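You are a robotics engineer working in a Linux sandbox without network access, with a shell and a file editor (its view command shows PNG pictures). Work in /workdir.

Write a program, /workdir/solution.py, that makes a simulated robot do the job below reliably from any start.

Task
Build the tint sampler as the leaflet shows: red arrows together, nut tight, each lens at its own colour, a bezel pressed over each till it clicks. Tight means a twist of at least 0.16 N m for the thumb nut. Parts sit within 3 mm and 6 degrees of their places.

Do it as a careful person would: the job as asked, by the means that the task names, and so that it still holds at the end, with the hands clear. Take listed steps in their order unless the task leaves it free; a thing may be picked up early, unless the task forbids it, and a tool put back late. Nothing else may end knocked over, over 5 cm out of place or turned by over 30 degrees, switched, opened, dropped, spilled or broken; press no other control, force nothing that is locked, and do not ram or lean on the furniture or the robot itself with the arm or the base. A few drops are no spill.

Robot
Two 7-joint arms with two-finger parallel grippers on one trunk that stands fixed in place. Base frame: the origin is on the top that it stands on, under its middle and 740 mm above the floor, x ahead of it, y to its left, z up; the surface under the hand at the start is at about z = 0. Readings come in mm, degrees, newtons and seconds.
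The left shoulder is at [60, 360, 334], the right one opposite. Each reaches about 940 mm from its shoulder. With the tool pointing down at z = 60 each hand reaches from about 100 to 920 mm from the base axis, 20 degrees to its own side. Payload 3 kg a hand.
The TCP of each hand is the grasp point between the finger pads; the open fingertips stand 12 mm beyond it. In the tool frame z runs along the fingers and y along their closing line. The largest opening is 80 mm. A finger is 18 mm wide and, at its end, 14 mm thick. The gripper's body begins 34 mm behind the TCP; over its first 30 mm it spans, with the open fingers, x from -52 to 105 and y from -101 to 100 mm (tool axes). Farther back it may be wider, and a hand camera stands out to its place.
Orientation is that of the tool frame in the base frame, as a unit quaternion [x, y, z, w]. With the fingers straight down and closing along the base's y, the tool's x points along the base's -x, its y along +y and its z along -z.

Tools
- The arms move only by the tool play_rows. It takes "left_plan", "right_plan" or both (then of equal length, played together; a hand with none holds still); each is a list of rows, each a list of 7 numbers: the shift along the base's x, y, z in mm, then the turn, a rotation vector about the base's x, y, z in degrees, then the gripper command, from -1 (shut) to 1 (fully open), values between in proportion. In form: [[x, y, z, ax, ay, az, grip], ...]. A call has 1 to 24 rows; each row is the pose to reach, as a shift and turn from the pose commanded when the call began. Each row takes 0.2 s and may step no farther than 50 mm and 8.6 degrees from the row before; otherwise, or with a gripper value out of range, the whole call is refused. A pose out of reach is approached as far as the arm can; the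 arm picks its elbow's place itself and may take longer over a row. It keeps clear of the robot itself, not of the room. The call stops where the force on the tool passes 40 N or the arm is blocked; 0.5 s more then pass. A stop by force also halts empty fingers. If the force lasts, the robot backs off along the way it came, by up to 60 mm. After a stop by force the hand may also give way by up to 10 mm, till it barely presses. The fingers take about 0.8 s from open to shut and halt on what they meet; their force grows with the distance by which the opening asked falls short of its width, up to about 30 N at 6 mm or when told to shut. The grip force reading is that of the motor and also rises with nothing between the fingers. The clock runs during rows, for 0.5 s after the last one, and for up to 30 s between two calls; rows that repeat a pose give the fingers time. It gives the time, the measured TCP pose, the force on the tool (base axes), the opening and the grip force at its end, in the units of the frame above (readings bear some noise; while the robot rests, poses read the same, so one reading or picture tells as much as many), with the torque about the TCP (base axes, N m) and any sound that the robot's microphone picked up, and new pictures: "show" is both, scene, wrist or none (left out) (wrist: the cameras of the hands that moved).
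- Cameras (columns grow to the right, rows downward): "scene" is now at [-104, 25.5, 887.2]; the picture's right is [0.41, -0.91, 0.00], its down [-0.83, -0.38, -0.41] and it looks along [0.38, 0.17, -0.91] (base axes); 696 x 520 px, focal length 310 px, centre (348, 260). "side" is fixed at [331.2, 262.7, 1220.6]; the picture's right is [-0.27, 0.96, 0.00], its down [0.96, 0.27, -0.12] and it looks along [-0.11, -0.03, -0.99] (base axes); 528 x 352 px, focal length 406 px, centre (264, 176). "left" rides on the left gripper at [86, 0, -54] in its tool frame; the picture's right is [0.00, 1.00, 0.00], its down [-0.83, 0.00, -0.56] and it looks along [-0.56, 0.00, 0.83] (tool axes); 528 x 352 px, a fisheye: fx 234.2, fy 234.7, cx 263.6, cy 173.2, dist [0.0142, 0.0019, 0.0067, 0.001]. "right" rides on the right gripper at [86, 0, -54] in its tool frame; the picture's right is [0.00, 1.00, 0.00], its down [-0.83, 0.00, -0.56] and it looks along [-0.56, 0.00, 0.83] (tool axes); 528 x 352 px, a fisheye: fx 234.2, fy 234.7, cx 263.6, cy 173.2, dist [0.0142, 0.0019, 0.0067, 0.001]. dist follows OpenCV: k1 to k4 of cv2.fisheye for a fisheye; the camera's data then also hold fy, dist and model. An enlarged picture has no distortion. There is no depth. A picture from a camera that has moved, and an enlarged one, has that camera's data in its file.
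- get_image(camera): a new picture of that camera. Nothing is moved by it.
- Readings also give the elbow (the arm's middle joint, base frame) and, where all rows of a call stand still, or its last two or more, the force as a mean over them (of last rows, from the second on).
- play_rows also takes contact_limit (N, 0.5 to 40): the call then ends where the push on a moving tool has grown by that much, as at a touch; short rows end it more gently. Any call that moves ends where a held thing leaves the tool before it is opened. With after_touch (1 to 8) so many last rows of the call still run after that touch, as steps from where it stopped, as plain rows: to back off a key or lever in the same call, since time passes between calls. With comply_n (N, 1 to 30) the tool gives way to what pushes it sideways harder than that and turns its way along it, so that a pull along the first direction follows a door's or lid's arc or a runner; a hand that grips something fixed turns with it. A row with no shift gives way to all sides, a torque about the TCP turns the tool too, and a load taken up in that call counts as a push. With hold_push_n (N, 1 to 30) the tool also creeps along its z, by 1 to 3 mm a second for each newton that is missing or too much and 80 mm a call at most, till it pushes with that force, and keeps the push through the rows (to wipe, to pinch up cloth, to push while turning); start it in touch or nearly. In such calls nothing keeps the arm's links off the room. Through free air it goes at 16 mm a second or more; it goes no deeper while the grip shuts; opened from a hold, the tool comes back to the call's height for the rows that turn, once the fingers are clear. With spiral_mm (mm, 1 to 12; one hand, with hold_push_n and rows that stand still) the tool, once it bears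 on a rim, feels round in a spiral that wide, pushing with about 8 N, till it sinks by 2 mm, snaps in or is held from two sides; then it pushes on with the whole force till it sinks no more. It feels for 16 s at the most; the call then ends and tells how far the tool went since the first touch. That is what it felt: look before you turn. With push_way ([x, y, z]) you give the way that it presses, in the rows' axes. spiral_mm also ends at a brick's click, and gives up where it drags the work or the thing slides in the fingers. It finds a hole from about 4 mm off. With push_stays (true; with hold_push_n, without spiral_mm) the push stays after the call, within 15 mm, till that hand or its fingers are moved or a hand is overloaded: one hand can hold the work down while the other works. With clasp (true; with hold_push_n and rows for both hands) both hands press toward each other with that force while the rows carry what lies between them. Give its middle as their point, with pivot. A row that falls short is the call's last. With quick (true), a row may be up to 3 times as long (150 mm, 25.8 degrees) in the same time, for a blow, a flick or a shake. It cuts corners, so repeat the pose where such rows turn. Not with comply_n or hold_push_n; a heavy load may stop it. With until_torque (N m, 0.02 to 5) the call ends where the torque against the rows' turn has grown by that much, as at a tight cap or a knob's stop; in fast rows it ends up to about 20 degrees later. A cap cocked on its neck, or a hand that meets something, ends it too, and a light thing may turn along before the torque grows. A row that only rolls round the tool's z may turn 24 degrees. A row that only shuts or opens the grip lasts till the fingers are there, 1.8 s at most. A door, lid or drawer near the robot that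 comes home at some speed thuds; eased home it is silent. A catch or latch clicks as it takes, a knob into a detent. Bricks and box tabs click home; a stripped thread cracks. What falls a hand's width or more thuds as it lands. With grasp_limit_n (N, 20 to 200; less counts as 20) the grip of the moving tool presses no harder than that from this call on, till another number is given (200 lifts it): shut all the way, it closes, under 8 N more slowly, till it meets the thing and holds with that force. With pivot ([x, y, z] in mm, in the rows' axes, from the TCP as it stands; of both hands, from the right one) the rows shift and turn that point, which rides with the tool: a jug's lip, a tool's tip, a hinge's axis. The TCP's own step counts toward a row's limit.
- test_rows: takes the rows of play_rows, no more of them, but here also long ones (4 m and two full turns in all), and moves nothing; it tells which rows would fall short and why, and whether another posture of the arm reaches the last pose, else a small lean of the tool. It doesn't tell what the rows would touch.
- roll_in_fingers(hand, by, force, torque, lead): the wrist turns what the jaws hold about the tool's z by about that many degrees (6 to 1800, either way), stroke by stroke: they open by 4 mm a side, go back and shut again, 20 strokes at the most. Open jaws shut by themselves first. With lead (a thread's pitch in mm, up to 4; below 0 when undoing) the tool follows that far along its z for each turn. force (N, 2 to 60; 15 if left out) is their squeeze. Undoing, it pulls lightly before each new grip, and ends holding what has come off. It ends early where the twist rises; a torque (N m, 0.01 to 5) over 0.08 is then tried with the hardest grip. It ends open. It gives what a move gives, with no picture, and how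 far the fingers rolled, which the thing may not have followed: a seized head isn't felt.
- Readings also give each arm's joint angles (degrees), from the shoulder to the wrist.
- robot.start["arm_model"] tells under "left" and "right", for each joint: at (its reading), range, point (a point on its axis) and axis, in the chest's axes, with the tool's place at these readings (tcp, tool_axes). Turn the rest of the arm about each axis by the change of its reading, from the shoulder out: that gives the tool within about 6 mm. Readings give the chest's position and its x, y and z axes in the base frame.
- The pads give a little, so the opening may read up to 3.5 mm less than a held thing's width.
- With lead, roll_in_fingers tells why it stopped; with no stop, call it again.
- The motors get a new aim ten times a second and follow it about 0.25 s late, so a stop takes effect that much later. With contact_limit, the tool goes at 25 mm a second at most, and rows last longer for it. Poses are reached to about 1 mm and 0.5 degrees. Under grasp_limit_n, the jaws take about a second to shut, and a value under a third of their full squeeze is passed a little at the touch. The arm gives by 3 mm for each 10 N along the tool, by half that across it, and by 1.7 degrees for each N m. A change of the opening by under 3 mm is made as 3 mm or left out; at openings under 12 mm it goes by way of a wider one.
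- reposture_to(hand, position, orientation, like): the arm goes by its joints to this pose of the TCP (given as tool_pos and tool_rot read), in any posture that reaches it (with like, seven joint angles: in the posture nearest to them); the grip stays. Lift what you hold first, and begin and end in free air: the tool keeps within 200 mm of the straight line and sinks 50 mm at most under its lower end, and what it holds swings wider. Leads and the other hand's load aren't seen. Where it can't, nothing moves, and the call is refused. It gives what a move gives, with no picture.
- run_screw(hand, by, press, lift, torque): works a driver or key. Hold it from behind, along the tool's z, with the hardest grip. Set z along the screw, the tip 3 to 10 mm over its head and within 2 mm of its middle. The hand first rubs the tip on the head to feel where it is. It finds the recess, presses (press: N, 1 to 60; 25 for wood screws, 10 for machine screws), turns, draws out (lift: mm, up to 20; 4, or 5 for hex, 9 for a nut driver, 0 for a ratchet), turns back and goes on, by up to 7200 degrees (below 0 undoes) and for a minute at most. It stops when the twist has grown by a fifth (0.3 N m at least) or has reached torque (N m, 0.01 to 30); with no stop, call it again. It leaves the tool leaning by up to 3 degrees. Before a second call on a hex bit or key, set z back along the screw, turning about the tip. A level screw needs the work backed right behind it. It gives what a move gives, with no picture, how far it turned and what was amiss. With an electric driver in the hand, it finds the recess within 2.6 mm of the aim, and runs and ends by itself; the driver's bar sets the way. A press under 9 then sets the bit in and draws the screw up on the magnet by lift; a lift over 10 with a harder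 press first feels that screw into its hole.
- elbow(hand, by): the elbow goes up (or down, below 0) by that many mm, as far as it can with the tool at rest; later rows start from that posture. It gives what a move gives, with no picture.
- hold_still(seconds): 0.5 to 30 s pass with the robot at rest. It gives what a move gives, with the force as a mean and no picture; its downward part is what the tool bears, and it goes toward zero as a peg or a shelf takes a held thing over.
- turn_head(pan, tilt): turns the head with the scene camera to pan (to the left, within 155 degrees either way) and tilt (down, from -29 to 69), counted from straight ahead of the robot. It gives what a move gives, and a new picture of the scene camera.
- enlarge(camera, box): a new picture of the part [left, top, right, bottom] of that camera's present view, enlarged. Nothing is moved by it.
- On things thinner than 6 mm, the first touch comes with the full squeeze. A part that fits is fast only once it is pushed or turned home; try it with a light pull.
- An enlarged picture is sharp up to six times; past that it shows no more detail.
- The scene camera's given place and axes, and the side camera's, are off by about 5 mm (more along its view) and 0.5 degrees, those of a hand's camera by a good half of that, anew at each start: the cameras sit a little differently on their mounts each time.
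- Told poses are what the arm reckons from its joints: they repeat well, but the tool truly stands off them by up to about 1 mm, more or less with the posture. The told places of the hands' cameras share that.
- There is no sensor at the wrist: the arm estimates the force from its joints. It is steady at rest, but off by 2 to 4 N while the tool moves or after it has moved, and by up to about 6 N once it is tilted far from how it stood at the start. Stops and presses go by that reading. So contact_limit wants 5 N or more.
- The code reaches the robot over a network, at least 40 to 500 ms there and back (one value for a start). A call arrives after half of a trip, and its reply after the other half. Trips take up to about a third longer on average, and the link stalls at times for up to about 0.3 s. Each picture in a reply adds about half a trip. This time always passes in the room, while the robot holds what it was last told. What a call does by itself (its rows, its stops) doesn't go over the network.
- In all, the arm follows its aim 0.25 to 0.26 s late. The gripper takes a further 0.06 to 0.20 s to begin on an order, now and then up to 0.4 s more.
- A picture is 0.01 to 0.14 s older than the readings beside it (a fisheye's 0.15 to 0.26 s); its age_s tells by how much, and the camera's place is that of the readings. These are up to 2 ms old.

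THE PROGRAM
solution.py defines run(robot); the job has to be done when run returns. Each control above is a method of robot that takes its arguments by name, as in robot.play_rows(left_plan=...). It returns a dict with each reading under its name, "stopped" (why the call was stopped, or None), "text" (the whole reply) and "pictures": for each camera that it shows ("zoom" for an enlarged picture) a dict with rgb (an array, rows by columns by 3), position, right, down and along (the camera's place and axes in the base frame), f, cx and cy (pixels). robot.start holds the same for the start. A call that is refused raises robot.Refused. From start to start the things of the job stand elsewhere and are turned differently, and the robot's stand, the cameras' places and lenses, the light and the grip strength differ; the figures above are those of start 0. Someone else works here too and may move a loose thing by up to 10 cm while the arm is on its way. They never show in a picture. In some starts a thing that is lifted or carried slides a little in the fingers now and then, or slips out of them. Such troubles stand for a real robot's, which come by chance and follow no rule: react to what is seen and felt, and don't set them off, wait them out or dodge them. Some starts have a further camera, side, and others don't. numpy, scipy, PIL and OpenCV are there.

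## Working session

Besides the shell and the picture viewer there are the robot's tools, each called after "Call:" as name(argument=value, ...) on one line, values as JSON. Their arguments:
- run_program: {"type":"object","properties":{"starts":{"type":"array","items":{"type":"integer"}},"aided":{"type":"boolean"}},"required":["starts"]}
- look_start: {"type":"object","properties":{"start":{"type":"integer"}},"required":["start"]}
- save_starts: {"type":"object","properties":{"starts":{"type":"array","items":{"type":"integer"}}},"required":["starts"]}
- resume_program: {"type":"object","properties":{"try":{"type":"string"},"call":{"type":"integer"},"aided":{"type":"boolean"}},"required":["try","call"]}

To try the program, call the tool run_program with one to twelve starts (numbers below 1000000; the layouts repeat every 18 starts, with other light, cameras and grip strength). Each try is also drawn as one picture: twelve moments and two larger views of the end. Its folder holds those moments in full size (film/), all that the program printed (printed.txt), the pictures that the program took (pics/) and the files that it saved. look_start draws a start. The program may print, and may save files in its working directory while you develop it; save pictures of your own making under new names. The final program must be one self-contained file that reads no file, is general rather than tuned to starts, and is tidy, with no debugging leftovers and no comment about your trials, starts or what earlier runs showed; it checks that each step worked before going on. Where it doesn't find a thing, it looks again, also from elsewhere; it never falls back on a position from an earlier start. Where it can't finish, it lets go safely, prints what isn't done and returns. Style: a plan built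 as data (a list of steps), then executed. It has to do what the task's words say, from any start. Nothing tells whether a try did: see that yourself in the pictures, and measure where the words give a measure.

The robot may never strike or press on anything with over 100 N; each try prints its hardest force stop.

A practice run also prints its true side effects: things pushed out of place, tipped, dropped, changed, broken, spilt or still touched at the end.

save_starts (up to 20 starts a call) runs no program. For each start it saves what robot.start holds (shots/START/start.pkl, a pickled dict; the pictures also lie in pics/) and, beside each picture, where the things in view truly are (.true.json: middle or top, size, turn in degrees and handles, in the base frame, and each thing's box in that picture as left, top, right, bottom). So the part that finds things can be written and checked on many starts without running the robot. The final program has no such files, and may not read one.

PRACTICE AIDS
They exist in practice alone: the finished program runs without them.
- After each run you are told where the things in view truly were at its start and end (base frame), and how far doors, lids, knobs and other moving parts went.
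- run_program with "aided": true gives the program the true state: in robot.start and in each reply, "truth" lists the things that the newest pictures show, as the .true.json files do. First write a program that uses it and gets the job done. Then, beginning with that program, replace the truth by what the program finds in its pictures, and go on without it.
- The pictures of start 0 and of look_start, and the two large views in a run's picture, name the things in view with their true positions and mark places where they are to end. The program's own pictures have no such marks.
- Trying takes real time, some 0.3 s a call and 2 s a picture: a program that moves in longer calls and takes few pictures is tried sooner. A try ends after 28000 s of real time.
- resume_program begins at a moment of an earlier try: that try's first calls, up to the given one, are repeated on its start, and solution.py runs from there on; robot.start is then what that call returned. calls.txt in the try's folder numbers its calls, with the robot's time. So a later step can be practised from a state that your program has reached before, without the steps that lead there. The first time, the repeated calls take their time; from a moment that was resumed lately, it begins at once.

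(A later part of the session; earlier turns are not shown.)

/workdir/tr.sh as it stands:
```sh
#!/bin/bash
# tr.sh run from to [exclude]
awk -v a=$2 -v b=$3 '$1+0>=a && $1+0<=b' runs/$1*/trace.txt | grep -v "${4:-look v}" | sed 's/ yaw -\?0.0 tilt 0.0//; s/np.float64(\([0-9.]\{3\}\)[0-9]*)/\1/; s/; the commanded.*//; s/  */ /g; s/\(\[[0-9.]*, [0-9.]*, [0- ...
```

```bash
cd /workdir; for r in 60 71 54; do echo "--- $r"; awk '/STEP press a bezel over the yellow/{p=1} p' runs/036_start$r/trace.txt | python -c "
import sys,re
cur=''
for l in sys.stdin:
    l=l.strip()
    if 'STEP' in l: print(l.split()[0],l.split('over the')[-1][:8])
    m=re.search(r'travel (\w).*\] yaw (\d+) \[(.*)\]',l)
    if m: tr=m[1]+' y'+m[2]+' '+' '.join(x.rstrip('.') for x in m[3].split()[:6])
    m=re.search(r'hold (\[.*\]) tilt (\S+) sup (\S+) w (\S+)',l)
    if m: ho=re.sub(' +',' ',m[1])+' t'+m[2]
    m=re.search(r'wheel \[.*sup (\S+)',l)
    if m: su=m[1]
    m=re.search(r'rock .*?\) (\S+) xy (\[.*?\]) F (\[.*?\])',l)
    if m: print('   ',tr,ho,'W',su,'h',m[1],re.sub(' +',' ',m[2]),re.sub(' +',' ',m[3]))
    if 'snap' in l: print('       snap')
    m=re.search(r'sight bezel (\[.*?\]) yaw \S+ tilt (\S+) was (\[.*?\])',l)
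    if m and float(m[3][1:-1].split()[2])>20: print('       seen',re.sub(' +',' ',m[1]),m[2],re.sub(' +',' ',m[3]))
    if 'pressed' in l or 'left the tool' in l and 'SETB' not in l: print('      ',l[:60])
" | head -${N:-75}; N=1; done
```

```text
--- 60
502.8  yellow 
    l y270 31 8 -0 154 1 18 [ 0.15 -0.01 13.44] t0.4 W 0.71 h 1.97 [ 0.25 -0.38] [2.4 1.5 6. ]
       532.7   pressed 1.77 w 50.7
       seen [412.2 146.93 30.59] 0.0 [412.14 146.62 27.69]
       544.8   pressed -0.79 w 35.7
       seen [412.66 145.88 29.59] 0.1 [412.2 146.93 30.59]
       seen [412.67 146.19 29.29] 0.1 [412.66 145.88 29.59]
    l y270 32 8 -1 154 -0 18 [-0.15 0.02 13.75] t0.5 W 0.72 h 2.38 [0.5 0. ] [-0.6 1.9 6.7]
    l y270 30 8 1 154 -1 19 [-0.13 0.03 13.67] t0.4 W 0.71 h 2.35 [0.43 0.12] [-0.7 2. 6.2]
    l y270 30 8 2 154 0 18 [-0.1 -0.02 13.57] t0.3 W 0.72 h 2.62 [ 0.45 -0.17] [-2.2 3. 9.3]
    l y270 31 8 0 154 -0 18 [ 0.19 0.02 14.39] t0.2 W 0.73 h 1.37 [ 0.08 -0.53] [0.5 0.5 5.1]
       snap
       652.3   pressed 0.27 w 51.8
       seen [413.37 147.95 27.38] 0.0 [413.29 148.25 27.15]
654.4  orange 
    l y225 35 7 4 156 -2 18 [ 0.66 -0.01 14.45] t0.3 W 0.91 h 1.23 [ 0.79 -0.45] [-0.7 1.2 4.8]
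       snap
       680.1   pressed -0.27 w 50.6
       seen [369.88 105.12 27.22] 0.0 [369.21 105.19 27.43]
682.2  brown l
    l y180 45 2 1 164 1 15 [ 0.2 -0.05 13.72] t0.2 W 0.94 h 2.16 [1.02 0.02] [-0.9 3.2 10.7]
    l y180 41 2 4 164 -1 15 [-0.07 -0.08 13.62] t1.5 W 0.93 h 2.60 [0.66 0.02] [0.6 2.9 9.7]
    l y180 44 1 2 164 -0 14 [-0.27 -0.05 13.51] t1.1 W 0.94 h 2.61 [ 0.07 -0.14] [0. 0.5 0.3]
    l y180 44 2 1 164 -0 15 [-0.05 -0.07 14.09] t0.2 W 0.95 h 1.97 [ 0.51 -0.42] [0.2 3.3 7.8]
       771.5   pressed 1.67 w 51.4
       seen [307.41 105.16 29.64] 0.0 [307.57 105.64 27.74]
       781.5   pressed -0.24 w 36.3
       seen [307.65 105.35 28.4 ] 0.0 [307.41 105.16 29.64]
       seen [307.84 105.24 28.46] 0.0 [307.65 105.35 28.4 ]
    l y0 43 2 3 164 -0 14 [-0.45 -0.01 14. ] t0.2 W 0.90 h 2.32 [0.5 0.4] [ 0.5 1.8 -1.1]
    l y360 45 2 1 164 -1 15 [-0.28 -0.02 13.69] t0.4 W 0.88 h 2.95 [0.25 0.23] [0.5 1. 0.2]
    l y0 44 1 1 164 -1 14 [ 0.03 -0.03 13.39] t0.7 W 0.86 h 1.92 [ 1.53 -0.46] [-0.6 6.9 17.3]
       849.4   pressed 0.62 w 50.7
       seen [308.12 105.83 28.58] 0.1 [306.89 105.97 27.6 ]
       856.0   pressed 0.02 w 35.7
       seen [307.01 106.01 28.6 ] 0.0 [308.12 105.83 28.58]
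       seen [307.05 105.93 28.67] 0.0 [307.01 106.01 28.6 ]
    l y315 -47 29 79 158 -63 32 [-0.16 -0.04 13.66] t0.2 W 0.88 h 0.88 [-0.23 -0.08] [0. 3.2 9.3]
       snap
       900.9   pressed -0.22 w 50.7
       seen [307.11 105.87 26.94] 0.0 [307.34 105.8 27.46]
904.0  grey le
    r y135 66 23 2 127 -2 29 [ 0.59 -0.05 13.38] t0.3 W 0.89 h 1.25 [0.69 0.38] [-0.2 1.5 5.4]
       snap
       942.5   pressed -0.35 w 51.0
       seen [263.57 150.73 26.15] 0.0 [264.19 149.87 26.58]
944.6  pink le
    r y90 69 31 2 114 -1 35 [ 0.5 -0.05 13.86] t0.1 W 0.81 h 1.19 [0.11 0.52] [0.5 0.4 3.7]
       snap
       981.1   pressed -0.01 w 52.0
       seen [265.03 211.53 26.57] 0.0 [265.56 211.76 26.45]
983.1  purple 
    r y45 68 38 0 100 -0 41 [ 0.11 -0. 14.01] t3.2 W 0.79 h 1.98 [0.06 0.09] [-1.1 1.5 10.5]
       1014.0   pressed 1.88 w 52.0
       seen [309.37 254.24 28.84] 1.0 [309.34 253.93 26.54]
       1025.5   pressed 0.06 w 36.0
       seen [309.43 254.42 28.83] 0.0 [309.37 254.24 28.84]
       seen [309.49 254.4 28.5 ] 0.0 [309.43 254.42 28.83]
    r y45 67 38 1 101 -1 41 [ 0.85 -0.01 13.86] t0.2 W 0.79 h 2.33 [0.17 0.05] [-0.7 0.9 9.1]
    r y225 69 38 -2 101 2 41 [ 1.11 0.01 13.57] t0.3 W 0.73 h 2.10 [0.89 0.41] [-2.7 -0.6 12.7]
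    r y225 67 38 1 101 -1 41 [ 0.97 -0.03 13.45] t0.2 W 0.77 h 2.31 [ 0.03 -0.21] [-1. -0.5 9. ]
    r y180 66 38 2 101 -2 41 [ 0.18 -0.07 13.45] t0.2 W 0.71 h 0.86 [0.87 1.15] [-0.3 4. 7.7]
       snap
       1130.3   pressed -0.54 w 51.7
       seen [310.36 254.41 26.44] 0.0 [309.07 253.4 26.59]
1132.3  blue le
    r y0 63 42 -0 94 0 44 [-0.47 0. 13.95] t0.4 W 0.84 h 0.99 [0.47 0.54] [-0.2 0.8 5.9]
       snap
       1170.1   pressed -0.21 w 51.8
       seen [372.26 252.18 26.41] 0.0 [372. 251.77 26.36]
1172.6  green l
    l y270 -64 33 75 153 -64 35 [-0.18 0.02 13.69] t0.2 W 0.83 h 1.18 [ 0.7 -0.83] [-0.4 1. 5.9]
       snap
       1317.6   pressed -0.02 w 51.8
       seen [414.54 206.58 27.1 ] 0.0 [413.9 207.58 27.13]
--- 71
593.0  yellow 
--- 54
680.4  yellow 
```

```bash
cd /workdir; grep -l spiral runs/*/calls.txt runs/*/printed.txt 2>/dev/null; ls runs | tr '\n' ' '; for r in 010 011 012 013 014 015 016; do for d in runs/${r}_*; do echo "## $d"; head -c 900 $d/printed.txt | cut -c1-200; done; done 2>/dev/null | head -70
```

```text
runs/011_start2/printed.txt
002_start2 003_start2 003_start9 004_start2 005_start2 006_start2 007_start2 008_start2 009_start2 010_start2 011_start2 012_start2 013_start2 014_start2 015_start2 016_start2 017_start2 018_start2 019_start2 020_start20 021_start18 022_start22 022_start25 022_start26 022_start27 022_start29 022_start30 022_start33 023_start2 024_start2 025_start38 026_start38 027_start38 028_start38 029_start38 030_start38 031_start38 032_start38 033_start38 034_start38 035_start56 036_start54 036_start60 036_start62 036_start63 036_start64 036_start71 037_start2 037_start3 037_start4 037_start5 037_start6 037_start7 ## runs/010_start2
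cal 0.9 [ 84.01  -2.02 -54.23]
cal 1.0 [ 86.78   0.41 -53.27]
## runs/011_start2
cal 0.97 [ 85.79   0.36 -53.32]
W [340.88 181.1   22.32] yaw 179.36 tilt [ 0.   -0.18] sup 0.94
W2 [340.95 180.25  22.6 ] yaw 179.38 tilt [ 0.04 -0.21] sup 0.88
touch t 257.3 at [440.8 179.9  37.9] e [0. 0. 0.] F [-0.9 -0.1  1.8] Tz -0.04 w 0.0  stopped in row 13 (right hand): the force on the tool changed by as much as
tip over plate 11.301575723219482
l3a [240.01 -10.74  20.49] yaw -0.00 tilt [0.01 0.01] sup 0.85
shut t 270.9 at [240.  -10.7  35. ] e [-0.01  0.04  0.21] F [0.  0.5 2.1] Tz 0.12 w 37.8  
l3b [415.73 147.82  55.  ] yaw -0.00 tilt [1.31 0.36] sup 0.77
 held [ 0.03 -0.02 14.51] [-0.59  0.15 14.15]
l3c [340.54 179.19  23.18] yaw 179.44 tilt [ 0.03 -0.2 ] sup 0.70
  pre t 278.0 err(tool) [-0.08 -0.02  5.92] F [-0.6 -0.2  0.7] 37.8  None
  ins t 281.6 err(tool) [-0.04  0.84  0.72] F [-3.2  1.9  3.8] 37.8  None
l2a [ 301.85 -225.93   20.96] yaw -0.00 tilt [ 0.01 -0.01] sup 0.87
## runs/012_start2
{'stopped': None, 'time_s': 361.0, 'right_tool_pos': [301.5, -85.1, 36.0], 'right_tool_rot': [0.826, -0.564, 0.001, 0.001], 'right_wrist_force': [0.6, 0.2, 1.0], 'right_mean force': [0.64, 0.22, 0.95]
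right_tool_pos: [301.6, -85.7, 84.8] right_tool_rot: [0.826, -0.564, 0.001, 0.001] right_wrist_force: [-0.7, -0.2, -0.8] right_wrist_torque: [0.08, -0.13, 0.0] right_width: 0.0 right_grip_force: 30.8 
## runs/013_start2
l0a [301.65 -85.44  21.32] yaw -0.00 tilt [0.02 0.  ] sup 0.97
l0b [268.79 148.18  57.26] yaw -0.08 tilt [ 0.29 -1.37] sup 0.27
 held [ 0.35 -0.01 12.78] [ 1.52 -0.23 13.04]
  pre t 370.9 err [0.46 0.53 5.87] F [-0.1  0.1  0.8] 37.8  []
  ins t 373.7 err [0.14 0.52 2.07] F [-1.1 -1.5  2.8] 37.8  []
l7a [302.46 -15.32  21.22] yaw -0.00 tilt [ 0.02 -0.01] sup 0.96
l7b [269.07 211.89  56.84] yaw -0.05 tilt [ 0.73 -0.1 ] sup 0.97
 held [ 0.12 -0.11 12.38] [-0.74  0.09 12.13]
  pre t 392.7 err [ 1.54 -0.34  6.35] F [0.  0.9 0.1] 37.8  []
  ins t 395.3 err [ 1.48 -0.29  4.15] F [-0.3  0.8  0.9] 37.8 : the force on the tool changed by as muc []
l6a [230.96 -85.38  20.84] yaw 0.00 tilt [ 0.03 -0.01] sup 0.95
l6b [313.12 254.86  57.59] yaw -0.07 tilt [0.2  0.14] sup 0.96
 held [-0.25  0.05 12.55] [-0.55 -0.16 12.2 ]
  pre t 415.6 err [ 0.29 -1.43  6.29] F [-0.5  1.  -0.7] 38.2  []
  ins t 418.4 e
## runs/014_start2
(0, 0) (0, 0):(-0.5,-0.2,2.7|8N,y178.0) (1, 0):(0.3,-0.3,2.8|8N,y178.1) (-1, 0):(-1.6,-0.3,2.7|8N,y178.1) (0, 1):(-0.6,1.5,1.5|6N,y178.4) (0, -1):(-1.0,-1.1,2.8|8N,y177.8) (1.7, 0):(0.9,-0.1,2.5|9N,y1
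(1.3, 0) (0, 0):(-1.0,1.1,0.8|2N,y177.0) (1, 0):(-1.0,1.0,0.8|4N,y176.9) (-1, 0):(-1.4,1.0,1.3|5N,y176.9) (0, 1):(-0.9,1.3,0.6|3N,y177.0) (0, -1):(-1.1,1.3,1.5|5N,y176.9) (1.7, 0):(0.4,-0.4,2.7|7N,y17
(0, 4) (0, 0):(-0.4,1.7,0.6|4N,y177.2) (1, 0):(-0.3,1.2,0.9|4N,y176.8) (-1, 0):(-1.3,1.2,0.7|4N,y176.8) (0, 1):(-1.0,1.6,0.8|6N,y176.7) (0, -1):(-1.1,1.4,0.6|3N,y176.8) (1.7, 0):(-0.3,1.4,1.4|2N,y176.
## runs/015_start2
h80 [340.47 179.51  22.9 ] yaw 177.96 tilt [0.11 0.08] sup 0.72
    pocket [413.25 146.28  26.81] bezel [414.27 144.99 107.46] held [-1.24 -0.09 14.39] tool [ 1.07 -1.52  0.04] [ 0.49 -0.02 -0.06] [-0.4 -0.1 -0.8]
h36 [340.52 179.42  23.23] yaw 178.03 tilt [0.06 0.05] sup 0.73
    pocket [413.34 146.28  27.19] bezel [414.79 145.23  63.46] held [-1.23 -0.04 14.41] tool [ 1.14 -1.6   0.46] [ 0.5  -0.03 -0.04] [-1.1 -0.5  0.2]
h20 [340.55 179.54  22.87] yaw 178.01 tilt [ 0.09 -0.03] sup 0.68
    pocket [413.35 146.37  26.74] bezel [414.36 144.67  47.33] held [-1.33 -0.05 14.4 ] tool [ 1.17 -1.54  0.12] [ 0.47 -0.02 -0.07] [-0.3 -0.2  0.1]
h8 [340.57 179.42  23.  ] yaw 178.02 tilt [ 0.06 -0.06] sup 0.70
    pocket [413.38 146.27  26.89] bezel [414.51 144.91  35.37] held [-1.27  0.08 14.49] tool [ 1.15 -1.7   0.05] [ 0.49 -0.03 -0.04] [-0.9 -0.1  1.2]
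in [341.09 178.89  22.98] yaw 178.11 tilt
## runs/016_start2
cal 0.82 [ 85.24  -1.39 -55.03]
p200_0 [338.94 180.77  21.04] yaw 178.80 tilt [ 0.12 -0.1 ] sup 0.31
      told [ 85.02  -0.45 -53.76] [-0.15 -0.01  0.1 ]
p200_1 [338.83 177.33  23.37] yaw 179.04 tilt [-0.03  0.33] sup 0.68
      told [ 86.55  -1.22 -53.74] [-0.06 -0.17  0.01]
p200_2 [342.15 179.2   23.23] yaw 179.05 tilt [-0.44  0.01] sup 0.74
      told [ 87.39   0.43 -53.87] [0.1  0.01 0.01]
p200_3 [340.48 181.99  23.19] yaw 179.13 tilt [-0.08  0.05] sup 0.59
      told [ 85.55   1.24 -53.74] [0.07 0.23 0.04]
p85_0 [338.69 180.8   21.53] yaw 179.06 tilt [-0.11 -0.05] sup 0.55
      told [ 84.9   -0.48 -53.8 ] [-0.07  0.08  0.  ]
REFUSED it found no way there; nothing moved [ 27.2   0.4   3.8 154.2  -0.4  25.5  31.4] [ 30.32   0.36   0.64 154.21   0.01  25.42 117.5 ]
time_s: 201.8
left_tool_pos: [413.0, 148.3, 130.6]
left_tool_rot: [0.708, -0.706, 0.001, -0.001]
left_wrist_force: [-0.9
```

```bash
cd /workdir; grep -i -B1 -A3 spiral runs/011_start2/printed.txt | cut -c1-420 | head -24; cat runs/014_start2/printed.txt | cut -c1-700; grep -n "STEP press" runs/036_start60/trace.txt | head -3;  grep -A8 "STEP press a bezel over the yellow" runs/036_start60/trace.txt | cut -c1-130; sed -n '318,340p' runs/036_start60/calls.txt | cut -c1-110
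```

```text
  ins t 336.0 err(tool) [0.24 1.39 3.43] F [0.3 1.5 0.9] 37.8 stopped in row 13 (right hand) None
  spiral t 345.2 err(tool) [ 0.02 -1.96  0.75] F [0.1 1.3 2. ] 37.8 stopped in row 2 (right hand): None
time_s: 345.2 left_tool_pos: [149.8, 719.9, 329.6] left_tool_rot: [-0.574, 0.819, -0.001, 0.0] left_wrist_force: [0.2, 0.5, 0.4] left_mean force: [0.26, 0.38, 0.35] left_wrist_torque: [0.1, 0.13, 0.22] left_width: 49.9 left_grip_force: 0.1 left_joint angles: [-75.5, -31.4, -0.5, 149.8, -0.2, 61.6, -5.7] left_elbow: [36.1, 269.1,
l0a [301.58 -85.37  21.49] yaw -0.00 tilt [ 0.03 -0.01] sup 0.97
shut t 361.0 at [301.6 -85.1  36. ] e [0.02 0.27 0.21] F [0.6 0.2 1. ] Tz 0.08 w 37.8  
(0, 0) (0, 0):(-0.5,-0.2,2.7|8N,y178.0) (1, 0):(0.3,-0.3,2.8|8N,y178.1) (-1, 0):(-1.6,-0.3,2.7|8N,y178.1) (0, 1):(-0.6,1.5,1.5|6N,y178.4) (0, -1):(-1.0,-1.1,2.8|8N,y177.8) (1.7, 0):(0.9,-0.1,2.5|9N,y177.7) (0, 1.7):(-0.3,1.5,0.7|5N,y177.7) (-1.2, -1.2):(-1.7,-0.9,2.7|8N,y177.0) held [-1.15 -0.05 14.17] 0.5 [340.67 178.92  23.01]
(1.3, 0) (0, 0):(-1.0,1.1,0.8|2N,y177.0) (1, 0):(-1.0,1.0,0.8|4N,y176.9) (-1, 0):(-1.4,1.0,1.3|5N,y176.9) (0, 1):(-0.9,1.3,0.6|3N,y177.0) (0, -1):(-1.1,1.3,1.5|5N,y176.9) (1.7, 0):(0.4,-0.4,2.7|7N,y176.9) (0, 1.7):(-0.7,0.9,1.1|5N,y176.9) (-1.2, -1.2):(-2.1,0.8,1.6|4N,y176.8) held [-1.27 -0.07 13.89] 0.8 [340.62 178.49  23.03]
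(0, 4) (0, 0):(-0.4,1.7,0.6|4N,y177.2) (1, 0):(-0.3,1.2,0.9|4N,y176.8) (-1, 0):(-1.3,1.2,0.7|4N,y176.8) (0, 1):(-1.0,1.6,0.8|6N,y176.7) (0, -1):(-1.1,1.4,0.6|3N,y176.8) (1.7, 0):(-0.3,1.4,1.4|2N,y176.7) (0, 1.7):(-0.8,1.4,0.8|3N,y176.6) (-1.2, -1.2):(-2.2,-1.5,2.8|7N,y176.5) held [-1.42 -0.07 13.64] 0.8 [340.99 178.08  22.92]
(2, 3) (0, 0):(-1.2,1.3,0.8|4N,y176.5) (1, 0):(-1.0,1.5,0.8|4N,y176.5) (-1, 0):(-1.6,1.6,0.7|3N,y176.5) (0, 1):(-1.0,1.3,0.6|3N,y176.5) (0, -1):(-1.4,1.2,1.4|4N,y176.5) (1.7, 0):(-0.5,1.2,1.4|3N,y176.5) (0, 1.7):(-1.3,1.5,0.8|3N,y176.5) (-1.2, -1.2):(-2.4,1.1,1.7|3N,y176.5) held [-1.19 -0.07 13.59] 0.5 [340.99 177.8   22.75]
163: 502.8 == STEP press a bezel over the yellow lens call 299
211: 654.4 == STEP press a bezel over the orange lens call 400
223: 682.2 == STEP press a bezel over the brown lens call 418
 502.8 == STEP press a bezel over the yellow lens call 299
 507.7   travel left merit 31.6 [385. -88.  90.] yaw 195 [  51.   24.    3.  126.   -2.   30. -110.]
 508.6   sight bezel [386.24 -87.66   1.14] yaw 0.0 tilt 0.0 was [385.08 -87.87   0.  ] [0.88, 0.87, 0.87, 0.88, 0.89, 0.89, 0.53,
 520.5   travel left merit 26.0 [413. 147.  90.] yaw 270 [ 31.   8.  -0. 154.   1.  18. -60.]
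 521.4   look v042_hold
 521.4   hold [ 0.15 -0.01 13.44] tilt 0.4 sup 0.96 w 50.6
 521.4   wheel [338.88 178.74  23.69] yaw 178.8 tilt 0.0 sup 0.71
 528.5   rock (7, -0.5) 1.97 xy [ 0.25 -0.38] F [2.4 1.5 6. ] w 50.7
 532.7   pressed 1.77 w 50.7
318 535.3 s play_rows
319 535.3 s enlarge
320 537.1 s play_rows
321 538.1 s play_rows
322 539.0 s play_rows
323 540.5 s play_rows
324 541.7 s play_rows
325 542.9 s play_rows
326 544.0 s play_rows
327 544.8 s play_rows
328 545.7 s play_rows
329 545.8 s enlarge
330 547.2 s reposture_to
331 548.4 s play_rows
332 548.4 s enlarge
333 550.0 s play_rows
334 551.7 s play_rows
335 553.2 s play_rows
336 554.3 s play_rows
337 555.3 s play_rows
338 558.0 s reposture_to
339 559.7 s reposture_to
340 561.3 s reposture_to
```

```bash
cd /workdir; python - <<'EOF'
for w,ys in ((-90,[90,-177,123,-120,-176]),(-91,[-93,1,25]),(-93,[-34,-124,61,-154,-4]),(-88,[-117])): print([(y-w+15)%30-15 for y in ys])
EOF
W=135 ./tr.sh 036_start71 760 1260 "look v\|wheel \[\|refused\|LEG\|round\|survey" | grep -B7 -A5 "! call.*left the tool" | head -60
```

```text
[0, 3, 3, 0, 4]
[-2, 2, -4]
[-1, -1, 4, -1, -1]
[1]
 870.9 travel left merit 25.7 [333. 89. 90.] yaw 180 [ 41. 5. 3. 159. -2. 17. -133.]
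 872.0 hold [-0.35 0.08 13.91] tilt 2.3 sup 0.96 w 50.7
 879.6 rock (7, -0.5) 2.54 xy [-0.16 0.07] F [-1.1 0.8 9.9] w 50.7
 882.0 SETBACK the bezel does not go over the rim call 524
 886.7 travel left merit 31.8 [480. 0. 90.] yaw 345 [ 40. 24. 0. 126. -0. 30. 26.]
 903.0 travel left merit 35.0 [ 585. -226. 90.] yaw 345 [48. 64. -0. 54. 0. 62. 33.]
 904.1 sight bezel [ 584.62 -227.03 1.02] was [ 585.06 -225.59 0. ] [0.95, 0.95, 0.95] v066_bezel
 913.2 ! call 541 reposture_to stopped (left hand): the held thing left the tool
 913.2 SETBACK the left arm did not reach its posture: stopped (left hand): the held thing left the tool
 937.1 travel right merit 36.9 [158. 80. 90.] yaw 180 [ -0. 43. 70. 141. -66. 44. -59.]
 938.2 sight bezel [160. 80.47 0.71] yaw -60.0 tilt 0.4 was [158.3 80.75 0. ] [0.83, 0.82, 0.82..] v067_bezel
 952.0 travel right merit 34.0 [333. 88. 90.] yaw 180 [ 58. 21. 1. 132. -1. 27. -121.]
 953.1 hold [-0.03 -0.03 14.15] tilt 0.3 sup 0.98 w 51.0
--
 970.6 travel right merit 29.9 [332. 90. 90.] yaw 180 [-14. 63. 74. 126. -75. 62. -76.]
 971.7 hold [-0.36 -0.01 13.85] tilt 1.9 sup 0.98 w 51.0
 979.4 rock (7, -0.5) 2.35 xy [0.37 0.2 ] F [ 0.1 -3.3 7.7] w 50.7
 983.6 travel right merit 32.6 [333. 89. 89.] yaw 180 [ 7. 33. 49. 130. -44. 36. -91.]
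 984.7 hold [-0.45 0.01 13.72] tilt 3.2 sup 0.97 w 50.7
 992.4 rock (7, -0.5) 2.47 xy [0.16 0.38] F [ 0.6 -4.3 8.7] w 50.7
 993.6 SETBACK the bezel does not go over the rim call 584
 996.0 ! call 585 reposture_to stopped (right hand): the held thing left the tool
 996.0 SETBACK the right arm did not reach its posture: stopped (right hand): the held thing left the tool
1011.0 travel left merit 1.0 [430. 640. 400.] yaw 210 [ -36. -17. -1. 127. -0. 70. -187.]
1021.2 travel right merit 1.0 [ 430. -640. 400.] yaw 150 [ -37. -17. -0. 127. -0. 70. -187.]
1034.7 travel left merit 1.0 [420. 130. 400.] yaw 180 [ 33. -24. -0. 133. -0. 71. -147.]
1043.1 travel left merit 39.3 [ 105. -205. 90.] yaw 255 [ 37. 38. 48. 120. -44. 41. 10.]
--
1089.0 SETBACK the bezel did not click call 658
1096.9 travel left merit 27.6 [ 80. 160. 90.] yaw 300 [ 16. 10. 81. 164. 144. -18. -108.]
1111.1 travel left merit 43.5 [140. -34. 90.] yaw 180 [ 77. 7. 2. 156. -1. 18. -101.]
1112.5 sight bezel [140.22 -33.1 0.77] was [139.75 -33.05 0. ] [0.85, 0.84, 0.84..] v076_bezel
1128.5 travel left merit 38.6 [333. 89. 90.] yaw 0 [-42. 31. 75. 153. -62. 35. 88.]
1129.6 hold [ 0.22 0.01 14.15] tilt 0.4 sup 0.93 w 50.7
1137.1 rock (7, -0.5) 2.10 xy [ 0.49 -0.2 ] F [0.1 2.1 9.9] w 50.7
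1140.3 ! call 682 reposture_to stopped (left hand): the held thing left the tool
1140.3 SETBACK the left arm did not reach its posture: stopped (left hand): the held thing left the tool
1157.2 travel left merit 1.0 [430. 640. 400.] yaw 210 [ -35. -17. -2. 127. -1. 70. -186.]
1167.7 travel right merit 1.0 [ 430. -640. 400.] yaw 150 [ -35. -17. -1. 127. -1. 70. -186.]
1178.3 travel left merit 1.0 [419. 130. 400.] yaw 180 [ 33. -24. -0. 133. -0. 71. -147.]
1195.1 travel right merit 1.0 [ 421. -130. 400.] yaw 180 [ 33. -24. -0. 133. -0. 71. -147.]
```

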